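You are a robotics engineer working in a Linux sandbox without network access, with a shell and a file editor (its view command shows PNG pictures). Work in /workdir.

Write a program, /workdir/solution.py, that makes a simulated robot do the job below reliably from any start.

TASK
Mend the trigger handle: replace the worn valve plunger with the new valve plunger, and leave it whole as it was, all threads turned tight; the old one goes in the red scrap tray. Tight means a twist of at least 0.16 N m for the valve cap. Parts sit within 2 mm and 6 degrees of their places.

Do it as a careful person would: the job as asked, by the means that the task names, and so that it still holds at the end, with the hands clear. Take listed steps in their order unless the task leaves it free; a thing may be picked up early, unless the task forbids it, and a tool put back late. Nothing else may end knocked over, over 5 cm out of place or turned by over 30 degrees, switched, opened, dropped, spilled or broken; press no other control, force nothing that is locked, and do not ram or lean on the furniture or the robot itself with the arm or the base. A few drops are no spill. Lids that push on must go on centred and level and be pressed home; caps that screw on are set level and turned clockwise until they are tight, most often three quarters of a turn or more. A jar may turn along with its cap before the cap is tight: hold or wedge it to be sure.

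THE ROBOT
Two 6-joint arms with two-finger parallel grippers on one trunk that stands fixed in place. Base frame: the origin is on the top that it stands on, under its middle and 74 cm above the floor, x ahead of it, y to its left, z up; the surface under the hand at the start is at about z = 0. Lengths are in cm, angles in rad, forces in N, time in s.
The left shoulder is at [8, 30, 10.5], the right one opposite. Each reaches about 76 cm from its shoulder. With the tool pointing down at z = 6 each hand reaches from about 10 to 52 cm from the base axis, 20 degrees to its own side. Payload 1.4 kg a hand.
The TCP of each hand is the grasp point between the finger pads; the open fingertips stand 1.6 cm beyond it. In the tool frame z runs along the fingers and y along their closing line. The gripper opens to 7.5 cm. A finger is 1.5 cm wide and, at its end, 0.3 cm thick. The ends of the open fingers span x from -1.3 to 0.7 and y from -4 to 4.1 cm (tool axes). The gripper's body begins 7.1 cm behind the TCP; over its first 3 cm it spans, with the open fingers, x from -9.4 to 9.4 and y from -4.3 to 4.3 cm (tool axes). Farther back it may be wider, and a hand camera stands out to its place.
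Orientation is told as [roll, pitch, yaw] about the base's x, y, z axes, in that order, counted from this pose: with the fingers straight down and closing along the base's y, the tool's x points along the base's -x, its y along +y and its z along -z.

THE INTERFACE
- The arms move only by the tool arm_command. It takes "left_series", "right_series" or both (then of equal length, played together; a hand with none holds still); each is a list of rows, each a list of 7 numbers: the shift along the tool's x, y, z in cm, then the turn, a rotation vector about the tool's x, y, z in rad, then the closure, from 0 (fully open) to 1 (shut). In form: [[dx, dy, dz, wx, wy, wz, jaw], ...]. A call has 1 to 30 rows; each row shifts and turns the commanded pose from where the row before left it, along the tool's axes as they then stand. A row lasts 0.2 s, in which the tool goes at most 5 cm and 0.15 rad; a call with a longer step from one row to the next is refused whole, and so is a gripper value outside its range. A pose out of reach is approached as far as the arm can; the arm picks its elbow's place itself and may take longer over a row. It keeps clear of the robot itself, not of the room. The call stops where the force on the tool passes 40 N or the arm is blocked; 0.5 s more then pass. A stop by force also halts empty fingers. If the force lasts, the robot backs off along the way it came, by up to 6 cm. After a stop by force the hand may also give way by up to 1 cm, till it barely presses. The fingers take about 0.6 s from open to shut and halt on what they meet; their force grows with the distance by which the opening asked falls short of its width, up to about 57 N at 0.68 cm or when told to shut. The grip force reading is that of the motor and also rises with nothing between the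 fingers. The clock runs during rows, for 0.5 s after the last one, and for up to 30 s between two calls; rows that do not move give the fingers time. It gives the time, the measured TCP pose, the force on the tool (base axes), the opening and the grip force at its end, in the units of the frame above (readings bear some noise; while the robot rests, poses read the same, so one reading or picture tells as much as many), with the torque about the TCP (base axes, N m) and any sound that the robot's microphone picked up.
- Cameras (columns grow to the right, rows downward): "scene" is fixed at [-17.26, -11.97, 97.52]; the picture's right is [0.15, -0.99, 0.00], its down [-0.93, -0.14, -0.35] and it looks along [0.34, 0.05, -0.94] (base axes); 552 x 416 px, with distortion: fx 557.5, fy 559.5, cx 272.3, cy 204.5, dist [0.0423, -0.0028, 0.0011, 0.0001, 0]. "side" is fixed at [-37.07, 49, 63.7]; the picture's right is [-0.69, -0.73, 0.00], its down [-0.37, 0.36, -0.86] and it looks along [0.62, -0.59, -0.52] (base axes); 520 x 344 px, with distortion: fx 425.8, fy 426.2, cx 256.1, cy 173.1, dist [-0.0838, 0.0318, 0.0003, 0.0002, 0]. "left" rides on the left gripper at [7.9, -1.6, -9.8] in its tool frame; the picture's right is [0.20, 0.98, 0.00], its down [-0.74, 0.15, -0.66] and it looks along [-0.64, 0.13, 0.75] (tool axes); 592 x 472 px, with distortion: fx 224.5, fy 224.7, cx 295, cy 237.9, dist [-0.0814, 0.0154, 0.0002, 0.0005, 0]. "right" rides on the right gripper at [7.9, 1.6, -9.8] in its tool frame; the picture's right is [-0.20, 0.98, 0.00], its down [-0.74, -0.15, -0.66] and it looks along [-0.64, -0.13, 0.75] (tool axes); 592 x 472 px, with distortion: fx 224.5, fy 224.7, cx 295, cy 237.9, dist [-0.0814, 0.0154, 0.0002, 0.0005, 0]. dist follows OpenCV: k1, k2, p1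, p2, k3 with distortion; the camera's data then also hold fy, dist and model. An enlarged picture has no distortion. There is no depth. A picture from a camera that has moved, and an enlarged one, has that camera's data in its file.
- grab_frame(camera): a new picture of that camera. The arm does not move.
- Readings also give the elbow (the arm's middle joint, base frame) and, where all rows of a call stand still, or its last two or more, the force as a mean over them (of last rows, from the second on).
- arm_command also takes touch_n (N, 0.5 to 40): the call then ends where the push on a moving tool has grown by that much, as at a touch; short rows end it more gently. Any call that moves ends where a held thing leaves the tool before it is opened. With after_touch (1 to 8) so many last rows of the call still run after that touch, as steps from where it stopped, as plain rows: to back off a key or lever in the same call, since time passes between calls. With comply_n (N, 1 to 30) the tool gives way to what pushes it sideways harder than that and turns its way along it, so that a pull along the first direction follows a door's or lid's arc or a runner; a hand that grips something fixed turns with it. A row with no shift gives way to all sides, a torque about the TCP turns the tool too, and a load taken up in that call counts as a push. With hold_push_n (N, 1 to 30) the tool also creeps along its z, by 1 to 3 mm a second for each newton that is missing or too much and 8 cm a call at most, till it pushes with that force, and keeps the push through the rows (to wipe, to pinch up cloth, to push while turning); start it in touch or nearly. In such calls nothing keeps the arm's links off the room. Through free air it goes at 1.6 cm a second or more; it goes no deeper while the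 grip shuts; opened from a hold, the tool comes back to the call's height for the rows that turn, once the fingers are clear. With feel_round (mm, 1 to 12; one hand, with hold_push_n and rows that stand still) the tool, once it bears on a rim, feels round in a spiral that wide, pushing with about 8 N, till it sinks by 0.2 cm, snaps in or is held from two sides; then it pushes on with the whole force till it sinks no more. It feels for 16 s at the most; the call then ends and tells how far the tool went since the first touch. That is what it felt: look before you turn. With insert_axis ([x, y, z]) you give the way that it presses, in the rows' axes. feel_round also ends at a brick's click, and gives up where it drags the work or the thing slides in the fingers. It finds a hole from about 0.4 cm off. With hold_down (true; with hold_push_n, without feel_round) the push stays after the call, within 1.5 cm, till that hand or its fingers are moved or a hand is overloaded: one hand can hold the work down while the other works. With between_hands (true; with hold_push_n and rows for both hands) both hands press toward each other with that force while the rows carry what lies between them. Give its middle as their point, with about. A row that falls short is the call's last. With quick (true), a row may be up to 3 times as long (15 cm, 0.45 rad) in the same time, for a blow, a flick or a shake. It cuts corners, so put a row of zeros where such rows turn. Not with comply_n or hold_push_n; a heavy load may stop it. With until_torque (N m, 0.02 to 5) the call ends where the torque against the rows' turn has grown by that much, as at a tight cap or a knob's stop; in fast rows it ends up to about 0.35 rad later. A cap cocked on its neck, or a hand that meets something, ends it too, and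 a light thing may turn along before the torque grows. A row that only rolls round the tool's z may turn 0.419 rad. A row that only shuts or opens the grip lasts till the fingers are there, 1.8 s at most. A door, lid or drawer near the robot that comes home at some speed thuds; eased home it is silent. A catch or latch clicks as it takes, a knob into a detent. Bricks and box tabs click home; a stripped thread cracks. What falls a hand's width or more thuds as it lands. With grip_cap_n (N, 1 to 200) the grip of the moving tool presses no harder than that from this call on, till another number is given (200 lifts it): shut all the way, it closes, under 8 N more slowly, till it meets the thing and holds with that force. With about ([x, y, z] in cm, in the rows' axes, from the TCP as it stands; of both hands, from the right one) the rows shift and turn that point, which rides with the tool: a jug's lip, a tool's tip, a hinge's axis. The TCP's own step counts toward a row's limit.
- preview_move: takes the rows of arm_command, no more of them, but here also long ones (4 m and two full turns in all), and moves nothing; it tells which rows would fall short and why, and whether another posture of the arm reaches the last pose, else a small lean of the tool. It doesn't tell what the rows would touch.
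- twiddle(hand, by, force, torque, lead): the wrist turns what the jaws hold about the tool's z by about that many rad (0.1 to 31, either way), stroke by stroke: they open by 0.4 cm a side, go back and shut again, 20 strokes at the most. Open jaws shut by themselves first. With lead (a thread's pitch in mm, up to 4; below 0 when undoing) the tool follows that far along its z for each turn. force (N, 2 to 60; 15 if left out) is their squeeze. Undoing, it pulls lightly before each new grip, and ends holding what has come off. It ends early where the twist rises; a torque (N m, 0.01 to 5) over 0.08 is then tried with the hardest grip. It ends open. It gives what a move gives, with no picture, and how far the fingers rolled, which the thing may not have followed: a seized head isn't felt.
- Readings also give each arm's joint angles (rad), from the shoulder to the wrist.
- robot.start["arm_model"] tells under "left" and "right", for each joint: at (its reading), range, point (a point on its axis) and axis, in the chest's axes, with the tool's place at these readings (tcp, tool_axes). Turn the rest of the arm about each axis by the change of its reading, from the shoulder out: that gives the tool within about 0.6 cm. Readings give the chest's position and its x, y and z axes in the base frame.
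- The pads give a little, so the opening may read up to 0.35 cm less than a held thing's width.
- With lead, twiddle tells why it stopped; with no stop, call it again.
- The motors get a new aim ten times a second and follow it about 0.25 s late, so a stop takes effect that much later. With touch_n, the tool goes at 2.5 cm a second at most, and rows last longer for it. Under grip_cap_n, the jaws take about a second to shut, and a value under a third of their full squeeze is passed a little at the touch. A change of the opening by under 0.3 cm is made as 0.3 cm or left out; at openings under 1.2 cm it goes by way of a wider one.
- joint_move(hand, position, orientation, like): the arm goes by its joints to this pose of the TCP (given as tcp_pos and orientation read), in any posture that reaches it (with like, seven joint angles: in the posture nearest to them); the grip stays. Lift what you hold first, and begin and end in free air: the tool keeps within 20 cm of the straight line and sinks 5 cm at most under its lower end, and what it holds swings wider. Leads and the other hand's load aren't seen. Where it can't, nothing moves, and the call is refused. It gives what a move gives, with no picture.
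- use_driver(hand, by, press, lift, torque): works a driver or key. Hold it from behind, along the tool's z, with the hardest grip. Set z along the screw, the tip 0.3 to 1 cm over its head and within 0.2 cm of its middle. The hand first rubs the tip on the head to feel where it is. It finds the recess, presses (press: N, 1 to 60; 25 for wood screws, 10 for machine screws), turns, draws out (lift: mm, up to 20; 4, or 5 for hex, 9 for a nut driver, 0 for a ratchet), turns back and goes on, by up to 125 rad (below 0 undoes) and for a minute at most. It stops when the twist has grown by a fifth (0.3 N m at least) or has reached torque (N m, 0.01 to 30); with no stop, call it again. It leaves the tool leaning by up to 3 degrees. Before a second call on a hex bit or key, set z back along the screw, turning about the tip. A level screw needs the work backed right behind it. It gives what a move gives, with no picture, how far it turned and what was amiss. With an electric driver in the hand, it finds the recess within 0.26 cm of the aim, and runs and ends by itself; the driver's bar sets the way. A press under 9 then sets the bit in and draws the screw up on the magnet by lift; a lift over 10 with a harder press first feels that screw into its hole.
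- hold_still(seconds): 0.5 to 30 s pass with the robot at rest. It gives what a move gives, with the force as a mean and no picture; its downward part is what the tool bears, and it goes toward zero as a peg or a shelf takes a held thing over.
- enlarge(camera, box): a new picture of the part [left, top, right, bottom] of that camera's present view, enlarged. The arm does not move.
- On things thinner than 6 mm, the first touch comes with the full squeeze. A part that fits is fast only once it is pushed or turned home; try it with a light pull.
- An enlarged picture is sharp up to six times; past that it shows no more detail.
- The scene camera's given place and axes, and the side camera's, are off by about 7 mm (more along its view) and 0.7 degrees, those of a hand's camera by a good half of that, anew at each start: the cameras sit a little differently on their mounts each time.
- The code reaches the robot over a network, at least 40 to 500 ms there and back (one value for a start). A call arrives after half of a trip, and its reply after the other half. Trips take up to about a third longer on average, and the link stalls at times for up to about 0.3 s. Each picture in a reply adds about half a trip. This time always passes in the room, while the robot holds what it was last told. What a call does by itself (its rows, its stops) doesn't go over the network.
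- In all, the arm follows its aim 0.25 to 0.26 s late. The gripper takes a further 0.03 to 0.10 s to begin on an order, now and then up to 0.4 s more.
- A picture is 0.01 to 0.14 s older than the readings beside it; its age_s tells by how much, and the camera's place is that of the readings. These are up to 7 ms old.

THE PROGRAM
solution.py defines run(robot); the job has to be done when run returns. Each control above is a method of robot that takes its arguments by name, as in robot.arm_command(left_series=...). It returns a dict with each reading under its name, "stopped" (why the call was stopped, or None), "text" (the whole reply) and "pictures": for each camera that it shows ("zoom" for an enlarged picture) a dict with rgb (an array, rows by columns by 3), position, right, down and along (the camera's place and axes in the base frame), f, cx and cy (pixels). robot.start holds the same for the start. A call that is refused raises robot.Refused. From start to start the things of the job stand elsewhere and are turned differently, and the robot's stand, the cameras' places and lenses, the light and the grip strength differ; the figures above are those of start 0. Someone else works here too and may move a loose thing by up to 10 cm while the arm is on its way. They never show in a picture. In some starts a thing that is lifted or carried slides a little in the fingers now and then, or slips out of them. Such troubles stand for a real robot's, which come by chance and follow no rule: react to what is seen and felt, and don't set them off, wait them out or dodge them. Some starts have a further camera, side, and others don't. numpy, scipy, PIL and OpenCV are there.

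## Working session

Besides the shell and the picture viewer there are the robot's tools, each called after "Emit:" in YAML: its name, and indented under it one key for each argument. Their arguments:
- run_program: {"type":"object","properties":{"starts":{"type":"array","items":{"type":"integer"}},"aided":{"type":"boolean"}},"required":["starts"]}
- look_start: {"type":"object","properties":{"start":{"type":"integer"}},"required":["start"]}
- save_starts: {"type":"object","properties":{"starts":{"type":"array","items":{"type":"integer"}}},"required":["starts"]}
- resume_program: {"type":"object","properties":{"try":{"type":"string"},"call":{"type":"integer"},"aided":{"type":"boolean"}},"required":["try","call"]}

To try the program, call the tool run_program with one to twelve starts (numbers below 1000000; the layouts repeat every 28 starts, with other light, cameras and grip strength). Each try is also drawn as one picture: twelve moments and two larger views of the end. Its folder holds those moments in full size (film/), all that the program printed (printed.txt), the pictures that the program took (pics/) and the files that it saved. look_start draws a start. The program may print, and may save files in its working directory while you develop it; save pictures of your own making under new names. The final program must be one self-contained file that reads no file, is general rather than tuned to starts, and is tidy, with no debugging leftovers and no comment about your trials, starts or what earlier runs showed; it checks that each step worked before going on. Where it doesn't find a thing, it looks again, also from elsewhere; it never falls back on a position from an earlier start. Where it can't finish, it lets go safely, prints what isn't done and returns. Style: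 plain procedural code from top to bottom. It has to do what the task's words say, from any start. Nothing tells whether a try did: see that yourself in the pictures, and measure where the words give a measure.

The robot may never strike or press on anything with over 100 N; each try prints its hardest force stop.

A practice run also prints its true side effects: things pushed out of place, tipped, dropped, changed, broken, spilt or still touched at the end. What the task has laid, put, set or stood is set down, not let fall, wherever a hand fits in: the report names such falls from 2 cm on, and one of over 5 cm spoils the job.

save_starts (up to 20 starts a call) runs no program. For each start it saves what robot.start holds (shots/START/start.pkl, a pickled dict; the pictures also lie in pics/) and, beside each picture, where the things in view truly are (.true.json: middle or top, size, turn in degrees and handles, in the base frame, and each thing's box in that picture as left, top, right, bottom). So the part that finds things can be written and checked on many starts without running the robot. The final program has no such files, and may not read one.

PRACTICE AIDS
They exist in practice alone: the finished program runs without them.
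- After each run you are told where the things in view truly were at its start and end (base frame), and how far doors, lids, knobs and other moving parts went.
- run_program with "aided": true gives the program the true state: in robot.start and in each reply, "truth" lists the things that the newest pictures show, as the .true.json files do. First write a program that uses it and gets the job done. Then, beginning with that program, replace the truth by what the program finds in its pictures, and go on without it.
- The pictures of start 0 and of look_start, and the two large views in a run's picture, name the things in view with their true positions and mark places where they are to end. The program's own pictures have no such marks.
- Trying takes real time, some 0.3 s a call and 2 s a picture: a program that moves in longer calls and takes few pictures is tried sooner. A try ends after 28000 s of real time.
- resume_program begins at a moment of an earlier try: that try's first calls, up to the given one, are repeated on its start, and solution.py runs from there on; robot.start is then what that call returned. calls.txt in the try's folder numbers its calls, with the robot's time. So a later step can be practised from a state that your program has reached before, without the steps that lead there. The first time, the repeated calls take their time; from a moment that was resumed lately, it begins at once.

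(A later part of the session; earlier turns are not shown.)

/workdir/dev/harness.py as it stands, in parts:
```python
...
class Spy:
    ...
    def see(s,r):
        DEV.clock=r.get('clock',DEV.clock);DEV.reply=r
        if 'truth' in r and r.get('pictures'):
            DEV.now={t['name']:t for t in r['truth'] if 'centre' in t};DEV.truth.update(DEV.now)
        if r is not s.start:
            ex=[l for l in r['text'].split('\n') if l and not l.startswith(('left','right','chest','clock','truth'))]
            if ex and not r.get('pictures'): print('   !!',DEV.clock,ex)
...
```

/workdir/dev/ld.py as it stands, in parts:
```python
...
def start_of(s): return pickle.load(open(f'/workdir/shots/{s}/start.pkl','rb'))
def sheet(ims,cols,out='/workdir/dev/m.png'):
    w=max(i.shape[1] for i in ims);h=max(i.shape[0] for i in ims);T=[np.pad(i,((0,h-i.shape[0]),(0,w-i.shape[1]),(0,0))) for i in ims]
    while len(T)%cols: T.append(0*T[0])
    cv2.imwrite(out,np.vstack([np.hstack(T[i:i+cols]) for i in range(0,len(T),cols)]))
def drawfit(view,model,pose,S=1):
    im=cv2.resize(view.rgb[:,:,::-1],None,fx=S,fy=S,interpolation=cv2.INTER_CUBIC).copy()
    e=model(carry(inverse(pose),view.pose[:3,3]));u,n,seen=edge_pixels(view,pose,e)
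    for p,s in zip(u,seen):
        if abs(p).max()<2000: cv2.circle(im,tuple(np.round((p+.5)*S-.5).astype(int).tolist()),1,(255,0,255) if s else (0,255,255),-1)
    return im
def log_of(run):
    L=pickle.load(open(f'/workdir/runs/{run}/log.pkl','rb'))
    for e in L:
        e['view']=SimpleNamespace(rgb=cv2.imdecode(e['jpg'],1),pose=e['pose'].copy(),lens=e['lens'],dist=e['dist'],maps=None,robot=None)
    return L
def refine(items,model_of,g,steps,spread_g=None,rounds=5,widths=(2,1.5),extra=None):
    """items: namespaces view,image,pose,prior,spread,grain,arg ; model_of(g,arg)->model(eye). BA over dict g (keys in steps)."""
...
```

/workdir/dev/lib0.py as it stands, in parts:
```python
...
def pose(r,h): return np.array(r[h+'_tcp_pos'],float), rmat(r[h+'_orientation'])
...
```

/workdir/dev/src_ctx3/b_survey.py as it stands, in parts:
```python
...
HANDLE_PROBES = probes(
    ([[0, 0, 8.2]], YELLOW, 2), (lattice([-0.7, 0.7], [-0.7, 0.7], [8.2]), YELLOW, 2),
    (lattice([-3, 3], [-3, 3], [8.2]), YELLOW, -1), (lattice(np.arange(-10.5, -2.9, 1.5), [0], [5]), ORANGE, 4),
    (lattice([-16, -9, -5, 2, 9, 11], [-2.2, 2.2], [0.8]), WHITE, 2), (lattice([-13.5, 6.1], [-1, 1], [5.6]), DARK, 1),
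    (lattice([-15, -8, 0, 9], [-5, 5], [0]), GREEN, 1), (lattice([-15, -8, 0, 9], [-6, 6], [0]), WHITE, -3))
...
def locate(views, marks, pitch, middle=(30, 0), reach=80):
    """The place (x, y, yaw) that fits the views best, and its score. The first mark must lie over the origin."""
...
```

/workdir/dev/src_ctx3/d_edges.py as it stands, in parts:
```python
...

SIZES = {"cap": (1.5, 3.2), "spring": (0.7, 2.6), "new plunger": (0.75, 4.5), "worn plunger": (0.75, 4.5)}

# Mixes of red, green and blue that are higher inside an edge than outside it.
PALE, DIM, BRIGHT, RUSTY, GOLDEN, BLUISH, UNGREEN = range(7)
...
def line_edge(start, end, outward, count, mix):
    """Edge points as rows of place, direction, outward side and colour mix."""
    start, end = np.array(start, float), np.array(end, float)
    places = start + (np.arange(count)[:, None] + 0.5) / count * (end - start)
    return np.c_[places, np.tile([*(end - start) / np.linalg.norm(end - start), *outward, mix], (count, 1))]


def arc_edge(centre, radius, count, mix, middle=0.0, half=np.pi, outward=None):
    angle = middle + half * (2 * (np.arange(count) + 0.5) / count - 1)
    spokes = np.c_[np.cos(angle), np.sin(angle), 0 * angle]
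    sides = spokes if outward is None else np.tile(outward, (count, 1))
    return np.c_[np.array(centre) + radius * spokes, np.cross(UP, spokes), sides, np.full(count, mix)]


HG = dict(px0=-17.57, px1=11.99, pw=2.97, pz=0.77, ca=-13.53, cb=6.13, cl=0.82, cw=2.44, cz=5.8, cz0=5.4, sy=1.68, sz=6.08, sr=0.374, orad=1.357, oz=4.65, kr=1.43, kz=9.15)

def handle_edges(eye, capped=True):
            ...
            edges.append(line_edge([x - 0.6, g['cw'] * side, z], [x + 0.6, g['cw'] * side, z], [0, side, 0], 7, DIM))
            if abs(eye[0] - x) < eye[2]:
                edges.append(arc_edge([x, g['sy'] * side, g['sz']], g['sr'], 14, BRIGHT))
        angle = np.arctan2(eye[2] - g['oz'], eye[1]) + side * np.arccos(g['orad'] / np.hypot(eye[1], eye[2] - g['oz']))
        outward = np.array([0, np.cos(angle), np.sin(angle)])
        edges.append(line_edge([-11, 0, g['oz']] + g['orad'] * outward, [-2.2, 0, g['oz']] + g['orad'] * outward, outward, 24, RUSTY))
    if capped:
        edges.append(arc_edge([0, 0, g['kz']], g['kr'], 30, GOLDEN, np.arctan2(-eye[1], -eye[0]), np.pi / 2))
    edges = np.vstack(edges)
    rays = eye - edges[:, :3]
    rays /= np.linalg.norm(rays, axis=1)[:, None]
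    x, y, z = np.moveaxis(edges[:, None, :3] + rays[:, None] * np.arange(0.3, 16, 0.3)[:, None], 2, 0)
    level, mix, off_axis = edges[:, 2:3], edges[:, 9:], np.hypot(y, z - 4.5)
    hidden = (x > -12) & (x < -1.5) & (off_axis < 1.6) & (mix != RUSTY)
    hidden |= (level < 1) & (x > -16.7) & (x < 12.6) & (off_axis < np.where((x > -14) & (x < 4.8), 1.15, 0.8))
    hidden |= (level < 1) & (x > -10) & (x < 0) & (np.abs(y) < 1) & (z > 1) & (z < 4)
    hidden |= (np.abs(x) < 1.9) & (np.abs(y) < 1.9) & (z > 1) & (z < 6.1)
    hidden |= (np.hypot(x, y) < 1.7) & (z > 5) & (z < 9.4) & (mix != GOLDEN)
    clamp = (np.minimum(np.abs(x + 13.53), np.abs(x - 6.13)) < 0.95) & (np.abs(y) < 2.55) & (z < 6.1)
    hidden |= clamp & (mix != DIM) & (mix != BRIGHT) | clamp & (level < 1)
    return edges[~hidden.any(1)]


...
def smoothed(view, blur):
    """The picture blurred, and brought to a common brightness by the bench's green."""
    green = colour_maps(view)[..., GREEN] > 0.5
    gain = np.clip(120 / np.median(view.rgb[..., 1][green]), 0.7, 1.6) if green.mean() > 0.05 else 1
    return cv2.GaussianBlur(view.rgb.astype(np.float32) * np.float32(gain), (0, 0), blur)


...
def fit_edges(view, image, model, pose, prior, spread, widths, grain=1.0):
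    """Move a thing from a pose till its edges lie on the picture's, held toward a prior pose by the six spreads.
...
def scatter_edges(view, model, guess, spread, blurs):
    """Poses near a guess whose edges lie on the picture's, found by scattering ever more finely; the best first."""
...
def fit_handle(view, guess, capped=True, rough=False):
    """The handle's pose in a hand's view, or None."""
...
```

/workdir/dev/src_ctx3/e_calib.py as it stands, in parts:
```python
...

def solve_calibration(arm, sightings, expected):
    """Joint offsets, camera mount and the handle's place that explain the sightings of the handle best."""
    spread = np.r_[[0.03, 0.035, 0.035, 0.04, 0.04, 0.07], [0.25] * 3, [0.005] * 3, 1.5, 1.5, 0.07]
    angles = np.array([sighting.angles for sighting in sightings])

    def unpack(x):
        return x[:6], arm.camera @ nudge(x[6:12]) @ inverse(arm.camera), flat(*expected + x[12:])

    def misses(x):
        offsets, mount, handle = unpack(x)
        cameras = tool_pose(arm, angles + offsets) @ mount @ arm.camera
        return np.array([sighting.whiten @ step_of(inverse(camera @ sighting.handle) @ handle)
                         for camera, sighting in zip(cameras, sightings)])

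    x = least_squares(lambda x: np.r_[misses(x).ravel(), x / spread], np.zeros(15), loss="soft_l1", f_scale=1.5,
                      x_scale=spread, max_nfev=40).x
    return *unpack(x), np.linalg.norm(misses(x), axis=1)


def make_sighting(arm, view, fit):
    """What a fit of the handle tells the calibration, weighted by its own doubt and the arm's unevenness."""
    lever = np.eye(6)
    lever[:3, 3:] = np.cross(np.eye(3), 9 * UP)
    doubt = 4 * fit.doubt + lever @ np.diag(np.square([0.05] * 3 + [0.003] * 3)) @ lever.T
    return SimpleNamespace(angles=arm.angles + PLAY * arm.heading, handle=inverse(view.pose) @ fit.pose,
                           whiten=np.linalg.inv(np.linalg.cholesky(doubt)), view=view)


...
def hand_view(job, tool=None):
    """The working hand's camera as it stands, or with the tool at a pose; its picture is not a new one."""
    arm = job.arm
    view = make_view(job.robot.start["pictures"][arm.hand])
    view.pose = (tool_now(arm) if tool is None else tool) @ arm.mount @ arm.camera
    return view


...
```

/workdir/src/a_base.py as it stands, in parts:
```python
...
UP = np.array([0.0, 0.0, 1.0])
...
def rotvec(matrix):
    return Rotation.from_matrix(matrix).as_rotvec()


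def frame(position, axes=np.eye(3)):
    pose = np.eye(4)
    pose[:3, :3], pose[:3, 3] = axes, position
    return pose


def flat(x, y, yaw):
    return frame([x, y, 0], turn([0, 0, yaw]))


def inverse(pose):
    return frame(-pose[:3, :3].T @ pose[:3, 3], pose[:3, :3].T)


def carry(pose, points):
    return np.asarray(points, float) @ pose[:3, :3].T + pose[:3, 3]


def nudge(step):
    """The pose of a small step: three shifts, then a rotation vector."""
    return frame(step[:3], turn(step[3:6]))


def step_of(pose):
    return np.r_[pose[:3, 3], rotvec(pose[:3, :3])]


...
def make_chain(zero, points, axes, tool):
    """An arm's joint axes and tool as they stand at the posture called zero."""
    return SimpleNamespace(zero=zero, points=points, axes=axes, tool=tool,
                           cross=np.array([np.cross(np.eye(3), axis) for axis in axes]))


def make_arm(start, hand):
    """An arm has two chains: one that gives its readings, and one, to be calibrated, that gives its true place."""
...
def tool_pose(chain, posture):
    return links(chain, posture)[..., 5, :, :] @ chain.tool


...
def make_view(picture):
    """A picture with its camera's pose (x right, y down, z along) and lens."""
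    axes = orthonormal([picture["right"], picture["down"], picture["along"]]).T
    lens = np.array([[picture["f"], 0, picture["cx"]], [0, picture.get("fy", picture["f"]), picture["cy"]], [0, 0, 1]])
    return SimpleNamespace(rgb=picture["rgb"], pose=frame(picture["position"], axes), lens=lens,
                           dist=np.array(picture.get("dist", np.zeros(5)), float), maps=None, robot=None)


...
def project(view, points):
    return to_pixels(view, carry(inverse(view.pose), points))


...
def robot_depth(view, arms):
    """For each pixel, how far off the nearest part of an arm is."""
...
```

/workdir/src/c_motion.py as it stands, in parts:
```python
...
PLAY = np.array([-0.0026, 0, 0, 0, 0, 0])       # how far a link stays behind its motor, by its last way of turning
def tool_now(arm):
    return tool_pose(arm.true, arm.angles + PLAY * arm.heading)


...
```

View /workdir/dev/m.png

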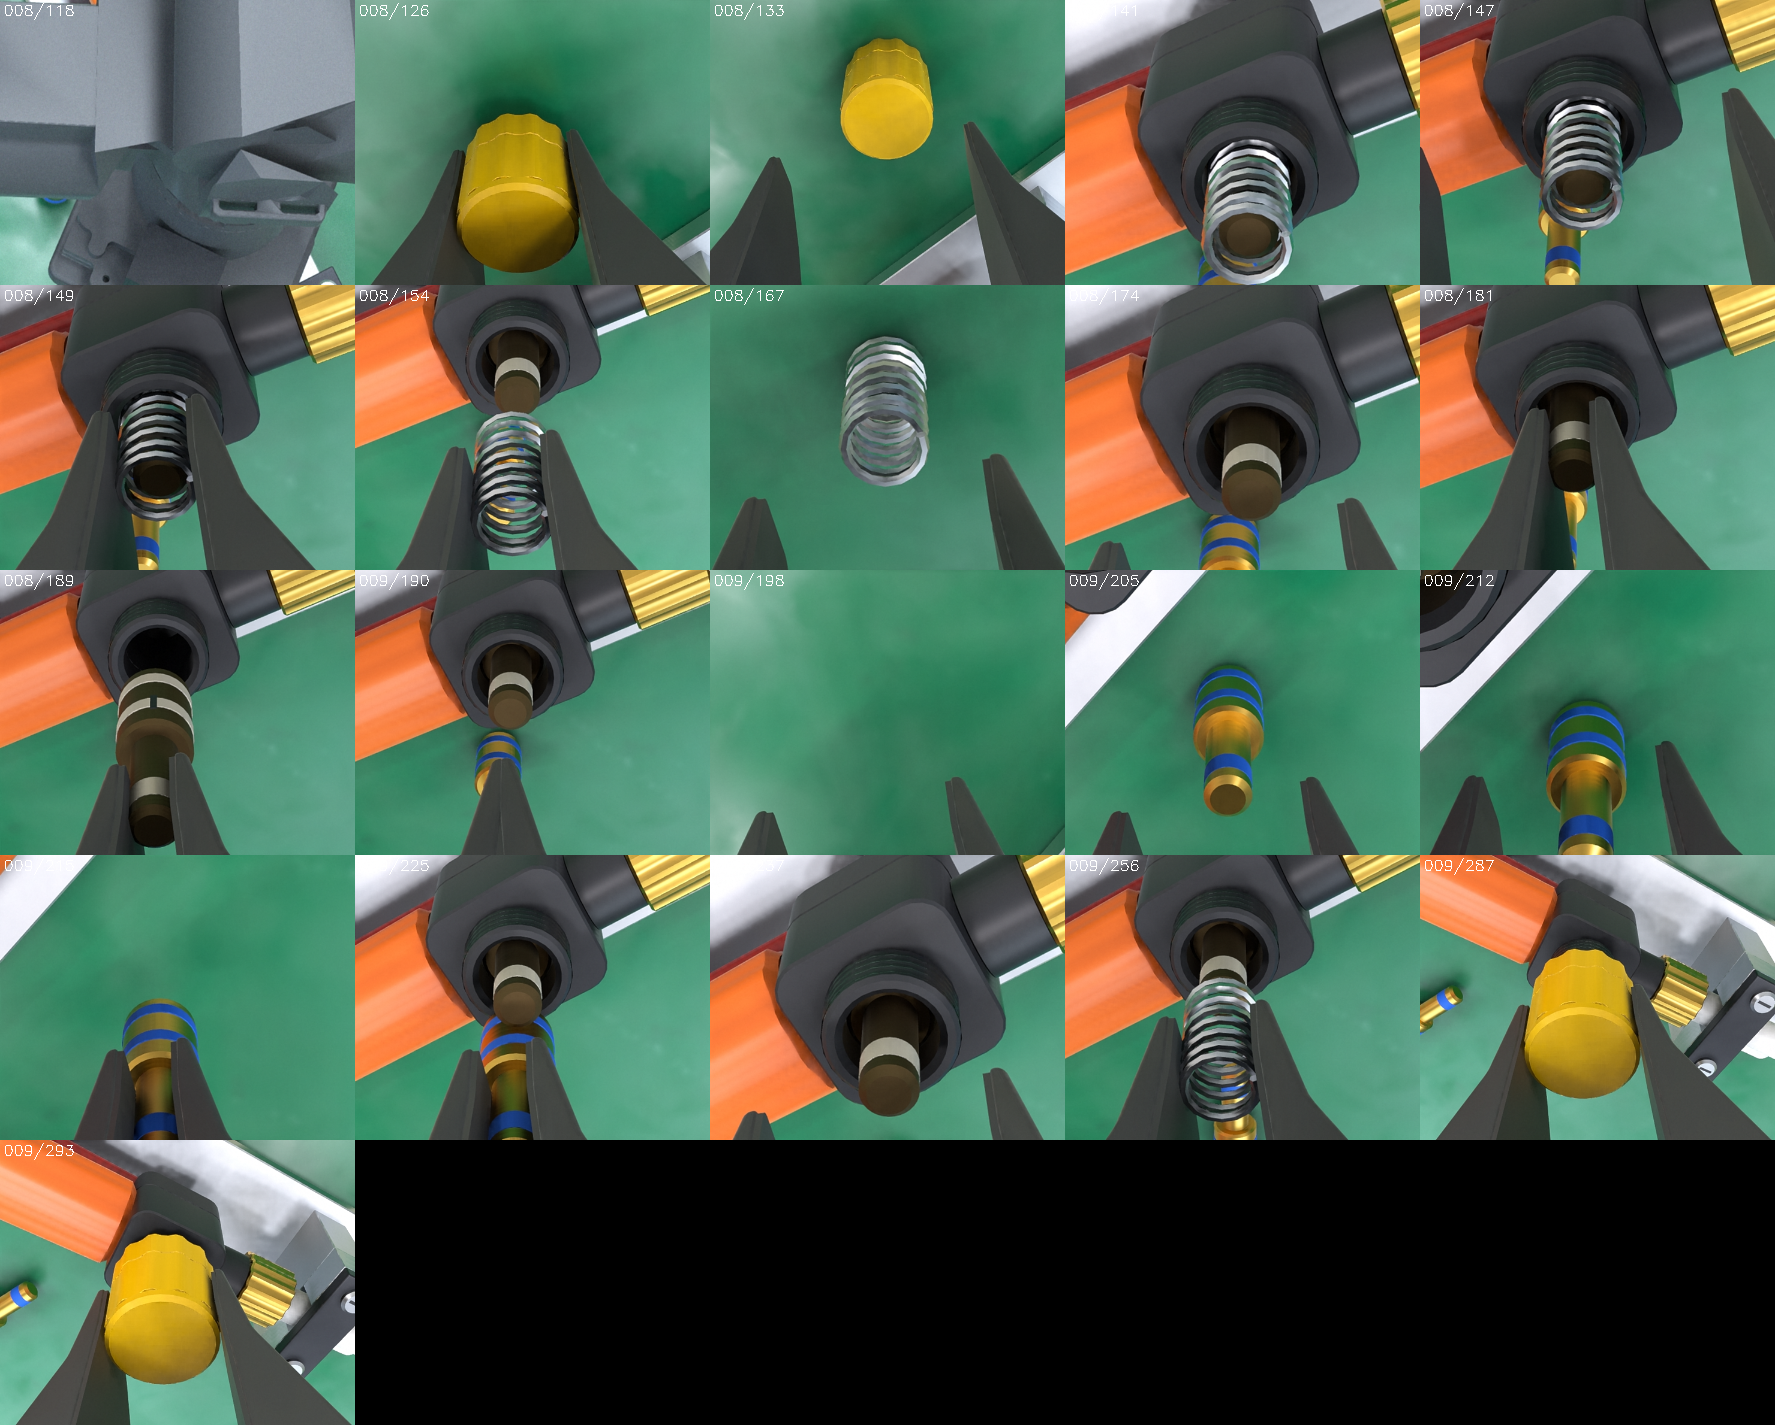

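```bash
cd /workdir && python - <<'E'
s=open('src/d_edges.py').read()
a=s.index("HG = dict(");b=s.index("    edges = np.vstack(edges)\n    rays")
s=s[:a]+'''def finger_edges(eye):
    """The outlines of the two open fingers in the tool frame, as the hand's camera has them."""
    far = [0.8, 3.79, 1.6], [1, 4.16, -1.68], [1.08, 5.03, -4], [-1.02, 3.75, 1.03], [-4.65, 3.75, -3.93]
    near = [0.78, 3.88, 1.6], [0.95, 4.36, -1.63], [1.09, 5.23, -4], [-1.16, 3.75, 1.03], [-3.75, 3.75, -3.93]
    edges = []
    for corners, side in ((far, -np.sign(eye[1])), (near, np.sign(eye[1]))):
        tip, knuckle, root, heel, back = np.array(corners) * [1, side, 1]
        edges += [line_edge(tip + 0.08 * (knuckle - tip), knuckle, [0, side, 0], 14, DIM),
                  line_edge(knuckle, root, [0, side, 0], 24, DIM), line_edge(heel, back, [0, -side, 0], 30, DIM)]
    return np.vstack(edges)


def handle_edges(eye, capped=True):
    """The edges of the clamped handle that an eye at this place in its frame can see."""
    edges = []
    for side, end in ((-1, -17.84), (1, 12.16)):
        edges.append(line_edge([-16.8, 3 * side, 0.72], [11.2, 3 * side, 0.72], [0, side, 0], 60, PALE))
        edges.append(line_edge([end, -2, 0.72], [end, 2, 0.72], [side, 0, 0], 14, PALE))
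        for x in CLAMPS:
            z = 5.41 if side * (eye[0] - x) > 0.8 else 5.81
            edges.append(line_edge([x + 0.8 * side, -2.2, z], [x + 0.8 * side, 2.2, z], [side, 0, 0], 18, DIM))
            z = 5.41 if side * eye[1] > 2.4 else 5.81
            edges.append(line_edge([x - 0.6, 2.41 * side, z], [x + 0.6, 2.41 * side, z], [0, side, 0], 7, DIM))
            if abs(eye[0] - x) < eye[2]:
                edges.append(arc_edge([x, 1.71 * side, 6], 0.4, 14, BRIGHT))
        angle = np.arctan2(eye[2] - 4.6, eye[1]) + side * np.arccos(1.36 / np.hypot(eye[1], eye[2] - 4.6))
        outward = np.array([0, np.cos(angle), np.sin(angle)])
        edges.append(line_edge([-11, 0, 4.6] + 1.36 * outward, [-2.2, 0, 4.6] + 1.36 * outward, outward, 24, RUSTY))
    if capped:
        edges.append(arc_edge([0, 0, 9.13], 1.45, 30, GOLDEN, np.arctan2(-eye[1], -eye[0]), np.pi / 2))
'''+s[b:]
s=s.replace("(np.minimum(np.abs(x + 13.53), np.abs(x - 6.13)) < 0.95)","(np.abs(x[..., None] - CLAMPS).min(-1) < 0.95)").replace("(x > -16.7) & (x < 12.6)","(x > -17) & (x < 12.8)").replace("(x > -14) & (x < 4.8)","(x > -14.3) & (x < 4.9)").replace("(x > -12) & (x < -1.5)","(x > -12.2) & (x < -1.5)")
s=s.replace('''"worn plunger": (0.75, 4.5)}
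''','''"worn plunger": (0.75, 4.5)}
CLAMPS = -13.86, 6.23       # where the handle's two clamps stand along its x
''')
open('src/d_edges.py','w').write(s)

s=open('src/e_calib.py').read()
a=s.index("def solve_calibration");b=s.index("def make_sighting")
s=s[:a]+'''def fit_fingers(pictures, camera):
    """The tool's pose in its camera's frame. In the mean of several pictures only the fingers stay sharp."""
    view = make_view(pictures[0])
    view.rgb = np.mean([picture["rgb"] for picture in pictures], 0).astype(np.uint8)
    view.pose, guess, image = np.eye(4), inverse(camera), smoothed(view, 0.6)
    spread = np.array([0.35, 0.35, 0.4, 0.005, 0.005, 0.005])
    best = max((fit_edges(view, image, finger_edges, trial, guess, spread, (4, 3, 2, 1.5))
                for trial in scatter_edges(view, finger_edges, guess, spread, (5, 3, 2))), key=lambda fit: fit.fitting)
    if best.share < 0.7:
        best.pose, best.doubt = guess, np.diag(spread ** 2)
    return best


def solve_calibration(arm, sightings, fingers, expected):
    """The arm's true chain, its camera's place and the handle's place that explain the sightings best.

    Each joint has an offset, and the whole arm stands shifted and tilted, such that ahead of it the tool is
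    about where it is read.
    """
    spread = np.r_[0.005, 0.02, 0.02, 0.06, 0.02, 0.05, 2, 2, 1, [0.02] * 3, 1.5, 1.5, 0.07]
    angles, foot = np.array([sighting.angles for sighting in sightings]), frame(arm.read.points[0])
    ahead = np.array([0, 0, 1.8, 1.35, 1.57, 0])
    mounting = np.linalg.cholesky(2 * fingers.doubt + np.diag(np.square([0.01] * 3 + [0.001] * 3)))

    def unpack(x):
        stand, read = foot @ nudge(x[6:12]) @ inverse(foot), arm.read
        chain = make_chain(read.zero - x[:6], carry(stand, read.points), read.axes @ stand[:3, :3].T, stand @ read.tool)
        return chain, inverse(fingers.pose @ nudge(mounting @ x[15:])), flat(*expected + x[12:15])

    def misses(x):
        chain, camera, handle = unpack(x)
        seen = [sighting.whiten @ step_of(inverse(tool @ camera @ sighting.handle) @ handle)
                for tool, sighting in zip(tool_pose(chain, angles), sightings)]
        shift = (tool_pose(chain, ahead) - tool_pose(arm.read, ahead))[:3, 3]
        return np.r_[np.ravel(seen), shift / 0.6, x[:15] / spread, x[15:]]

    result = least_squares(misses, np.zeros(21), loss="soft_l1", f_scale=1.5, x_scale=np.r_[spread, np.ones(6)],
                           max_nfev=40)
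    return *unpack(result.x), np.linalg.norm(result.fun[:6 * len(sightings)].reshape(-1, 6), axis=1)


'''+s[b:]
s=s.replace("(tool_now(arm) if tool is None else tool) @ arm.mount @ arm.camera","(tool_now(arm) if tool is None else tool) @ arm.camera")
open('src/e_calib.py','w').write(s)
E
cat >> dev/ld.py <<'E'
def recal(run,s,verbose=False):
    """calibrate again from a log, as the program would; returns arm, other, handle, log"""
    L=log_of(run);h=L[0]['cam'];st=start_of(s);a=make_arm(st,h);o=make_arm(st,'left' if h=='right' else 'right');cam0=a.camera;H=L[0]['places']['handle'];exp=step_of(H)[[0,1,5]];S=[];pics=[st['pictures'][h]]
    for e in L:
        if e['tag']!='cal' or e['box']: continue
        v=e['view'];a.angles=e['angles'];a.heading=e['heading'];pics.append({**pics[0],'rgb':v.rgb});F=fit_fingers(pics,cam0)
        if not S: a.camera=inverse(F.pose)
        v.pose=tool_now(a)@a.camera;v.robot=robot_depth(v,[a,o]);guess=H
        if len(S)<2:
            place,score=locate([v],HANDLE_PROBES,.6,guess[:2,3],8);guess=flat(*place) if score>.4 else guess
        f=fit_handle(v,guess,rough=len(S)<4)
        if f:
            if verbose: print('   ',round(f.share,2),round(F.share,2),step_of(inverse(guess@frame(9*UP))@f.pose@frame(9*UP))*[1,1,1,57,57,57])
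            S.append(make_sighting(a,v,f));a.true,a.camera,H,ms=solve_calibration(a,S,F,exp)
    print(run,len(S),np.degrees(a.read.zero-a.true.zero).round(1),step_of(a.true.tool@inverse(a.read.tool)).round(3),step_of(H)[[0,1,5]],TR(s)['valve cap']['centre'],ms.round(1))
    for e in L:
        a.angles=e['angles'];a.heading=e['heading'];a.gap=e['gap'];e['view'].pose=tool_now(a)@a.camera;e['view'].robot=robot_depth(e['view'],[a,o]);e['tool']=tool_now(a)
    return a,o,H,L
E
cat > dev/t26.py <<'E'
exec(open('/workdir/dev/ld.py').read())
T=pickle.load(open('dev/tools.pkl','rb'));C={}
for s in(0,5,12,18,22,26):
    t0=time.time();a,o,H,L=recal(f'012_start{s}',s,s in(0,12));C[s]=(a,o,H,L)
    for d in T:
        if d['s']==s and d['e']['tag']=='stand':
            tool=tool_pose(a.true,d['e']['angles']+PLAY*d['e']['heading']);tr=H@inverse(d['H'])@d['tool'];print('      stand',tr[:3,3]-tool[:3,3],np.degrees(rotvec(tr[:3,:3]@tool[:3,:3].T)),d['e']['angles'][0].round(2))
    print(time.time()-t0)
pickle.dump(C,open('dev/C12.pkl','wb'))
E
python dev/t26.py
```

```text
    0.85 0.98 [1.03 0.03 0.43 2.35 4.61 7.5 ]
    0.79 0.98 [ 0.04  0.01  0.03 -0.54 -0.06 -1.02]
    0.76 0.99 [-0.03  0.18 -0.09 -0.06 -1.05  0.11]
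    0.86 0.99 [ 0.06 -0.21  0.02 -0.62  0.75 -0.12]
    0.81 0.99 [ 0.03  0.02  0.04  0.54  0.23 -0.2 ]
    0.78 0.99 [-0.14  0.    0.08 -0.89  0.35 -0.02]
    0.81 0.99 [ 0.02  0.01  0.02 -0.42 -0.06 -0.01]
    0.83 0.99 [ 0.14  0.07 -0.04 -0.03 -0.51 -0.19]
    0.79 0.99 [-0.04  0.06 -0.    0.51 -0.02  0.31]
012_start0 9 [-0.   0.9 -0.   3.8 -0.3 -1.8] [ 1.51 -0.15 -0.68 -0.01 -0.01 -0.  ] [ 14.41 -19.84  -1.59] [14.5, -20.0, 7.6] [1.8 2.3 3.6 4.2 2.1 2.2 1.1 2.7 2.4]
      stand [-0.18  0.02  0.09] [-0.24 -1.01  0.21] 0.06
      stand [-0.12 -0.03  0.23] [ 0.34 -0.56  0.24] 0.16
      stand [-0.02 -0.1   0.09] [ 0.   -0.35  0.2 ] 0.31
      stand [ 0.01 -0.17 -0.01] [1.29 0.01 0.01] 0.46
5.725790500640869
012_start5 9 [ 0.   0.8  0.4 -0.1  0.9 -4.3] [ 0.47 -0.96 -0.02 -0.02 -0.03 -0.  ] [14.72 19.62 -1.57] [14.5, 20.0, 7.6] [1.3 2.1 1.2 1.5 0.8 1.  1.7 1.3 2.3]
5.749168634414673
    0.89 1.0 [ 0.62  0.95  0.9  -6.33  1.69 -1.85]
    0.89 1.0 [0.06 0.73 0.15 1.59 0.24 4.73]
    0.84 1.0 [ 0.13  0.01  0.04  0.08 -0.3   0.02]
    0.92 1.0 [ 0.07 -0.09  0.03 -0.25 -0.02  0.35]
    0.88 1.0 [ 0.01  0.14 -0.22  0.26  0.42  0.28]
    0.89 1.0 [ 0.    0.15 -0.17  0.49  0.36  0.19]
012_start12 6 [-0.   0.4  0.1  6.1  0.7 -2. ] [ 2.51  0.44 -0.55  0.   -0.01 -0.  ] [ 39.16 -24.29   2.36] [39.2, -24.4, 7.6] [1.8 2.8 1.9 2.1 3.  2.6]
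      stand [-0.92 -0.56  0.18] [ 0.46 -0.19  1.27] 1.48
4.598905801773071
012_start18 9 [ 0.   0.1 -1.8  1.1  0.4  0. ] [-0.45  0.07 -1.37  0.01 -0.01 -0.01] [39.14 24.21  0.78] [39.2, 24.4, 7.6] [2.4 1.9 4.  0.8 1.9 1.9 1.8 1.8 2.1]
      stand [ 0.08  0.1  -0.05] [0.29 0.18 0.01] 0.06
      stand [0.01 0.02 0.01] [ 0.59 -0.07  0.13] 0.02
      stand [ 0.08  0.05 -0.13] [-0.24  0.22 -0.07] -0.1
6.29213809967041
012_start22 9 [ 0.   1.5  0.5 -1.7 -0.6  0.2] [-0.28  0.03  0.32 -0.02 -0.03 -0.  ] [14.4  19.88 -1.58] [14.5, 20.0, 7.6] [2.1 1.6 1.9 2.2 1.9 1.2 1.1 1.5 2.6]
      stand [ 0.09 -0.04 -0.09] [0.51 0.27 0.23] 0.82
      stand [ 0.03 -0.06  0.01] [ 0.49 -0.15  0.11] 0.73
      stand [0.06 0.06 0.14] [ 0.89 -0.04  0.16] 0.62
      stand [ 0.06 -0.07 -0.12] [0.12 0.16 0.07] 0.5
      stand [ 0.02 -0.07 -0.06] [1.31 0.06 0.07] 0.41
5.793543338775635
012_start26 9 [ 0.   1.  -0.7 -0.4 -0.6  0.7] [-0.37  0.23 -0.1  -0.01 -0.02 -0.  ] [14.39 20.07 -1.58] [14.5, 20.0, 7.6] [2.1 1.1 2.  2.  1.1 1.7 2.  1.8 2.2]
5.554173946380615
```

```bash
cd /workdir && cat > dev/t27.py <<'E'
exec(open('/workdir/dev/ld.py').read())
C=pickle.load(open('dev/C12.pkl','rb'))
g=dict(a0=.3,a1=.65,b0=1.35,b1=1.7,rr=.75,sz=2.1,sr=.73,c0=3.55,c1=4.1,cr=.44,tz=4.4,tr=.43)
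def model_of(g,arg):
    def m(eye):
        az=np.arctan2(eye[1],eye[0]);o=[]
        for z0,z1,r in((g['a0'],g['a1'],g['rr']),(g['b0'],g['b1'],g['rr']),(g['c0'],g['c1'],g['cr'])):
            o+=[arc_edge([0,0,z0],r,20,BLUISH,az,1.25,-UP),arc_edge([0,0,z1],r,14,BLUISH,az,.8,UP)]
        o+=[arc_edge([0,0,g['sz']],g['sr'],36,GOLDEN,az,2.1),arc_edge([0,0,g['tz']],g['tr'],30,GOLDEN)]
        return np.vstack(o)
    return m
items=[]
for s,(a,o,H,L) in C.items():
    t=TR(s);W=H@inverse(flat(*t['valve cap']['centre'][:2],np.radians(t['valve cap']['yaw'])));p=carry(W,[*t['new valve plunger']['centre'][:2],0])
    for e in L:
        if e['tag']=='stand' and e['box']:
            v=e['view'];v.robot=None;pr=frame(p);d=SimpleNamespace(view=v,image=smoothed(v,1.2),prior=pr,grain=1.5,arg=0,s=s,least=.5,spread=np.array([1,1,.2,.01,.01,.01]),e=e)
            m=model_of(g,0);fits=[fit_edges(v,d.image,m,t_,pr,d.spread,(5,3,2),1.5) for t_ in scatter_edges(v,m,pr,np.array([.6,.6,.2,.01,.01,.01]),(12,8,5,3))]
            d.pose=max(fits,key=lambda f:f.fitting).pose;items.append(d)
g=refine(items,model_of,g,{k:.2 for k in g if k!='tz'},rounds=6,widths=(4,2))
for d in items: print(d.s,round(d.fit.share,2),step_of(inverse(d.prior)@d.pose)*[1,1,1,57,57,57],np.sqrt(np.diag(d.fit.doubt))[:3].round(3),(d.view.pose[:3,3]-d.pose[:3,3]).round(1))
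sheet([drawfit(d.view,model_of(g,0),d.pose,1.5)[100:600,230:680] for d in items[::3]],4)
E
python dev/t27.py
```

```text
0 19 0.815 maxstep 0.13
1 19 0.931 maxstep 0.012
2 19 0.943 maxstep 0.01
3 19 0.941 maxstep 0.004
4 19 0.94 maxstep 0.001
5 19 0.941 maxstep 0.0
{'a0': 0.388, 'a1': 0.77, 'b0': 1.376, 'b1': 1.757, 'rr': 0.743, 'sz': 2.141, 'sr': 0.74, 'c0': 3.625, 'c1': 4.143, 'cr': 0.46, 'tz': 4.4, 'tr': 0.459}
sd {'a0': 0.02, 'a1': 0.019, 'b0': 0.014, 'b1': 0.013, 'rr': 0.003, 'sz': 0.011, 'sr': 0.003, 'c0': 0.006, 'c1': 0.006, 'cr': 0.002, 'tr': 0.002}
0 0.93 [ 0.1  -0.13 -0.13 -0.23  0.41 -0.  ] [0.01 0.02 0.06] [-2.3  7.2 19.7]
0 0.89 [ 0.13 -0.07 -0.25 -0.41  0.48  0.  ] [0.02 0.01 0.08] [-6.7  3.8 22.7]
0 0.96 [-0.    0.04 -0.09 -0.57  0.46  0.  ] [0.01 0.   0.04] [-7.2 -1.4 18. ]
0 0.92 [-0.02  0.03 -0.14 -0.94  0.39  0.  ] [0.01 0.02 0.06] [-4.7 -6.  20.5]
0 0.9 [-0.07  0.07 -0.16 -0.99  0.02  0.  ] [0.   0.02 0.06] [ 0.3 -7.8 18.6]
12 0.91 [ 0.24  0.28  0.17  0.95  1.2  -0.  ] [0.03 0.   0.06] [-8.6 -0.  19.5]
12 0.9 [0.18 0.28 0.06 0.45 1.17 0.  ] [0.02 0.02 0.08] [-6.6 -5.3 22.6]
18 0.92 [ 0.06  0.01  0.11  1.18 -0.53 -0.  ] [0.01 0.02 0.07] [-4.5  7.5 19.8]
18 0.91 [ 0.14  0.06 -0.09  0.89  0.08  0.  ] [0.03 0.01 0.07] [-10.1   3.7  20.8]
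18 0.98 [ 0.1   0.15  0.22  0.37 -0.19 -0.  ] [0.02 0.01 0.04] [-9.8 -2.  17.1]
18 0.96 [ 0.01  0.17  0.11  0.16 -0.34 -0.  ] [0.02 0.02 0.06] [-6.8 -6.6 20.1]
22 0.96 [ 0.03 -0.06 -0.11 -0.41 -0.09  0.  ] [0.01 0.02 0.06] [ 2.   7.1 18.9]
22 0.93 [ 0.01 -0.12 -0.19 -0.5   0.19  0.  ] [0.01 0.02 0.07] [-3.   6.7 22. ]
22 0.99 [-0.   -0.13 -0.08 -0.76  0.32  0.  ] [0.01 0.01 0.04] [-6.4  3.3 17.4]
22 0.95 [-0.03 -0.04 -0.09 -0.82  0.41  0.  ] [0.02 0.01 0.06] [-6.7 -1.8 19.9]
22 0.97 [ 0.01 -0.09 -0.08 -1.2   0.31  0.  ] [0.01 0.01 0.05] [-3.8 -5.7 18. ]
26 0.98 [-0.11 -0.26  0.35 -0.13  0.32 -0.  ] [0.01 0.02 0.05] [-2.7 10.  17.5]
26 0.96 [-0.09 -0.31  0.27 -0.55  0.69 -0.  ] [0.02 0.02 0.07] [-7.   7.4 20.3]
26 0.95 [-0.05 -0.08  0.38 -1.03  0.54 -0.  ] [0.02 0.   0.05] [-8.2 -0.6 19. ]
```

View /workdir/dev/m.png

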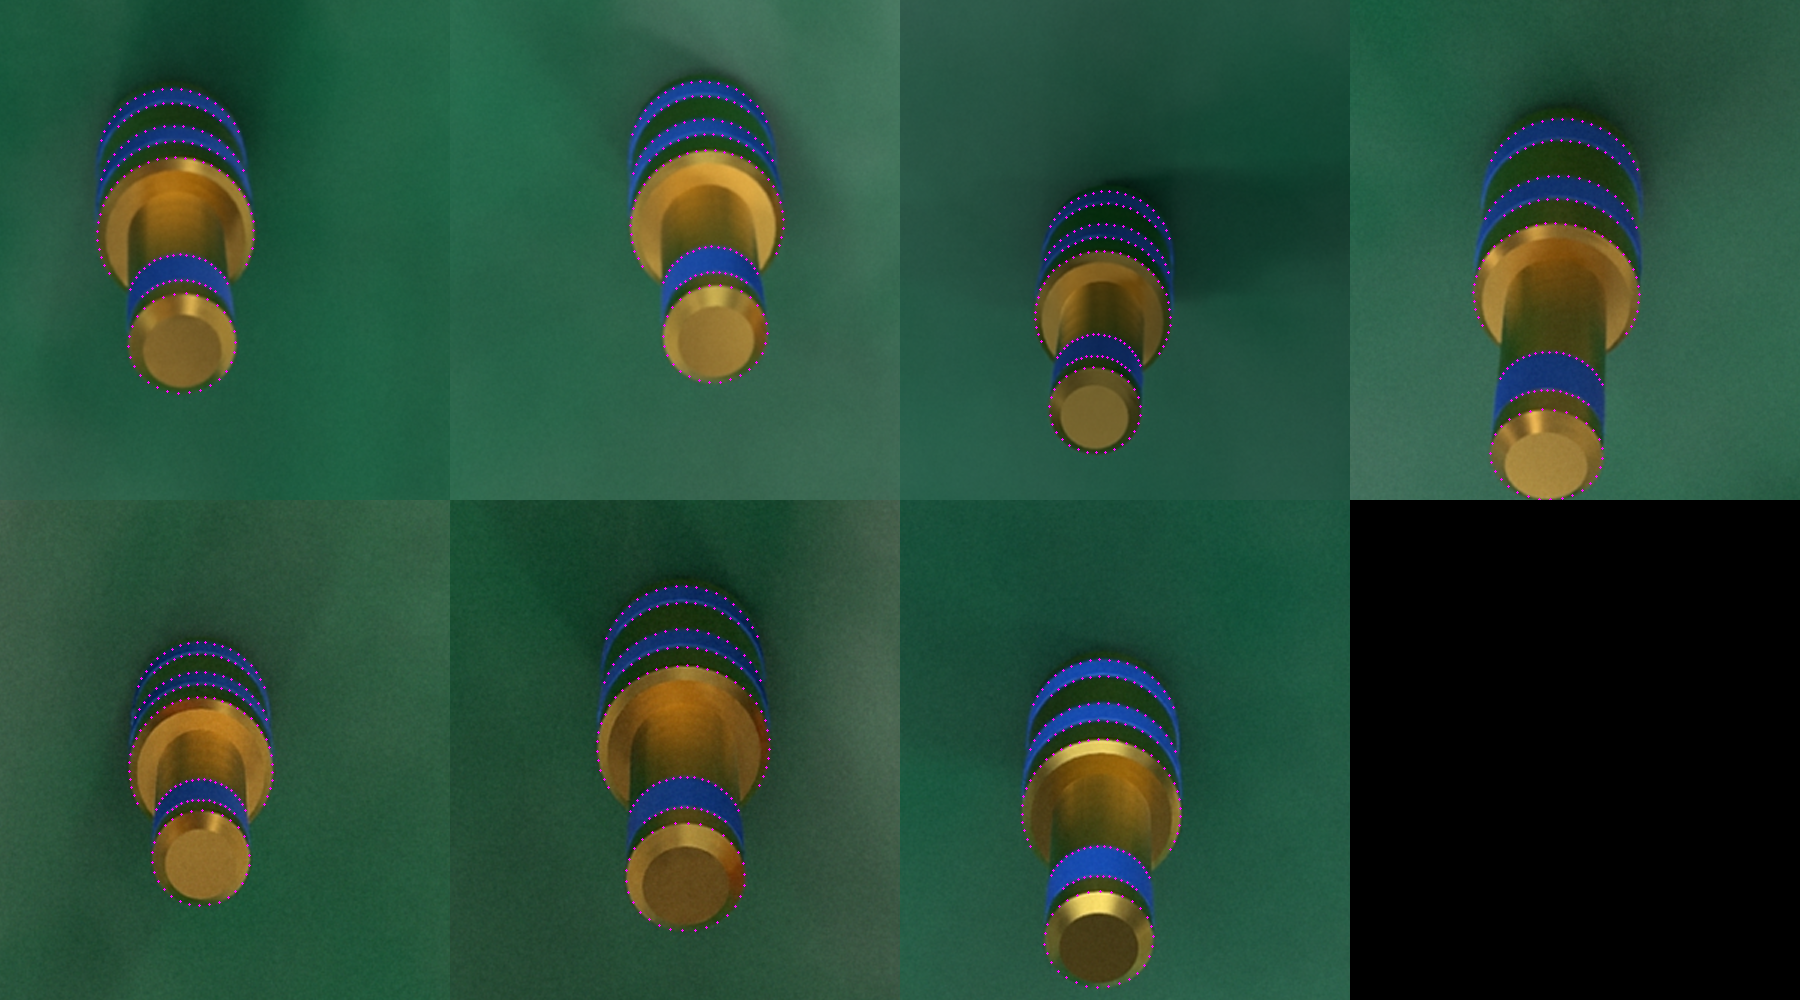

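```bash
cd /workdir && cat > dev/t28.py <<'E'
exec(open('/workdir/dev/ld.py').read())
C=pickle.load(open('dev/C12.pkl','rb'));ims=[]
def dr(v,S=2):
    im=cv2.resize((255*(v.rgb[:,:,::-1]/255.)**.7).astype(np.uint8),None,fx=S,fy=S,interpolation=cv2.INTER_CUBIC)
    for r,z,c in((5,0,(255,0,255)),(5,4,(255,0,255)),(3,8,(0,255,255)),(2,12,(0,0,255)),(2,20,(0,0,255)),(2,30,(0,0,255)),(2,45,(0,0,255))):
        for p in project(v,arc_edge([0,0,z],r,40,0)[:,:3]):
            if abs(p).max()<2000: cv2.circle(im,tuple(np.round((p+.5)*S-.5).astype(int).tolist()),1,c,-1)
    return im
a,o,H,L=C[0];ims+=[dr(L[0]['view'])[100:600,684:],dr(L[6]['view'])[400:900,300:800]]
a,o,H,L=C[12];F=[e for e in L if e['tag']=='stand' and not e['box']];ims+=[dr(e['view'],1) for e in F]
a,o,H,L=C[26];F=[e for e in L if e['tag']=='stand' and not e['box']];ims+=[dr(e['view'],1) for e in F[:1]]
ims.append(dr(make_view(start_of(0)['pictures']['side']),1.5)[:,200:])
sheet(ims,3)
E
python dev/t28.py
```

```text
(no output)
```

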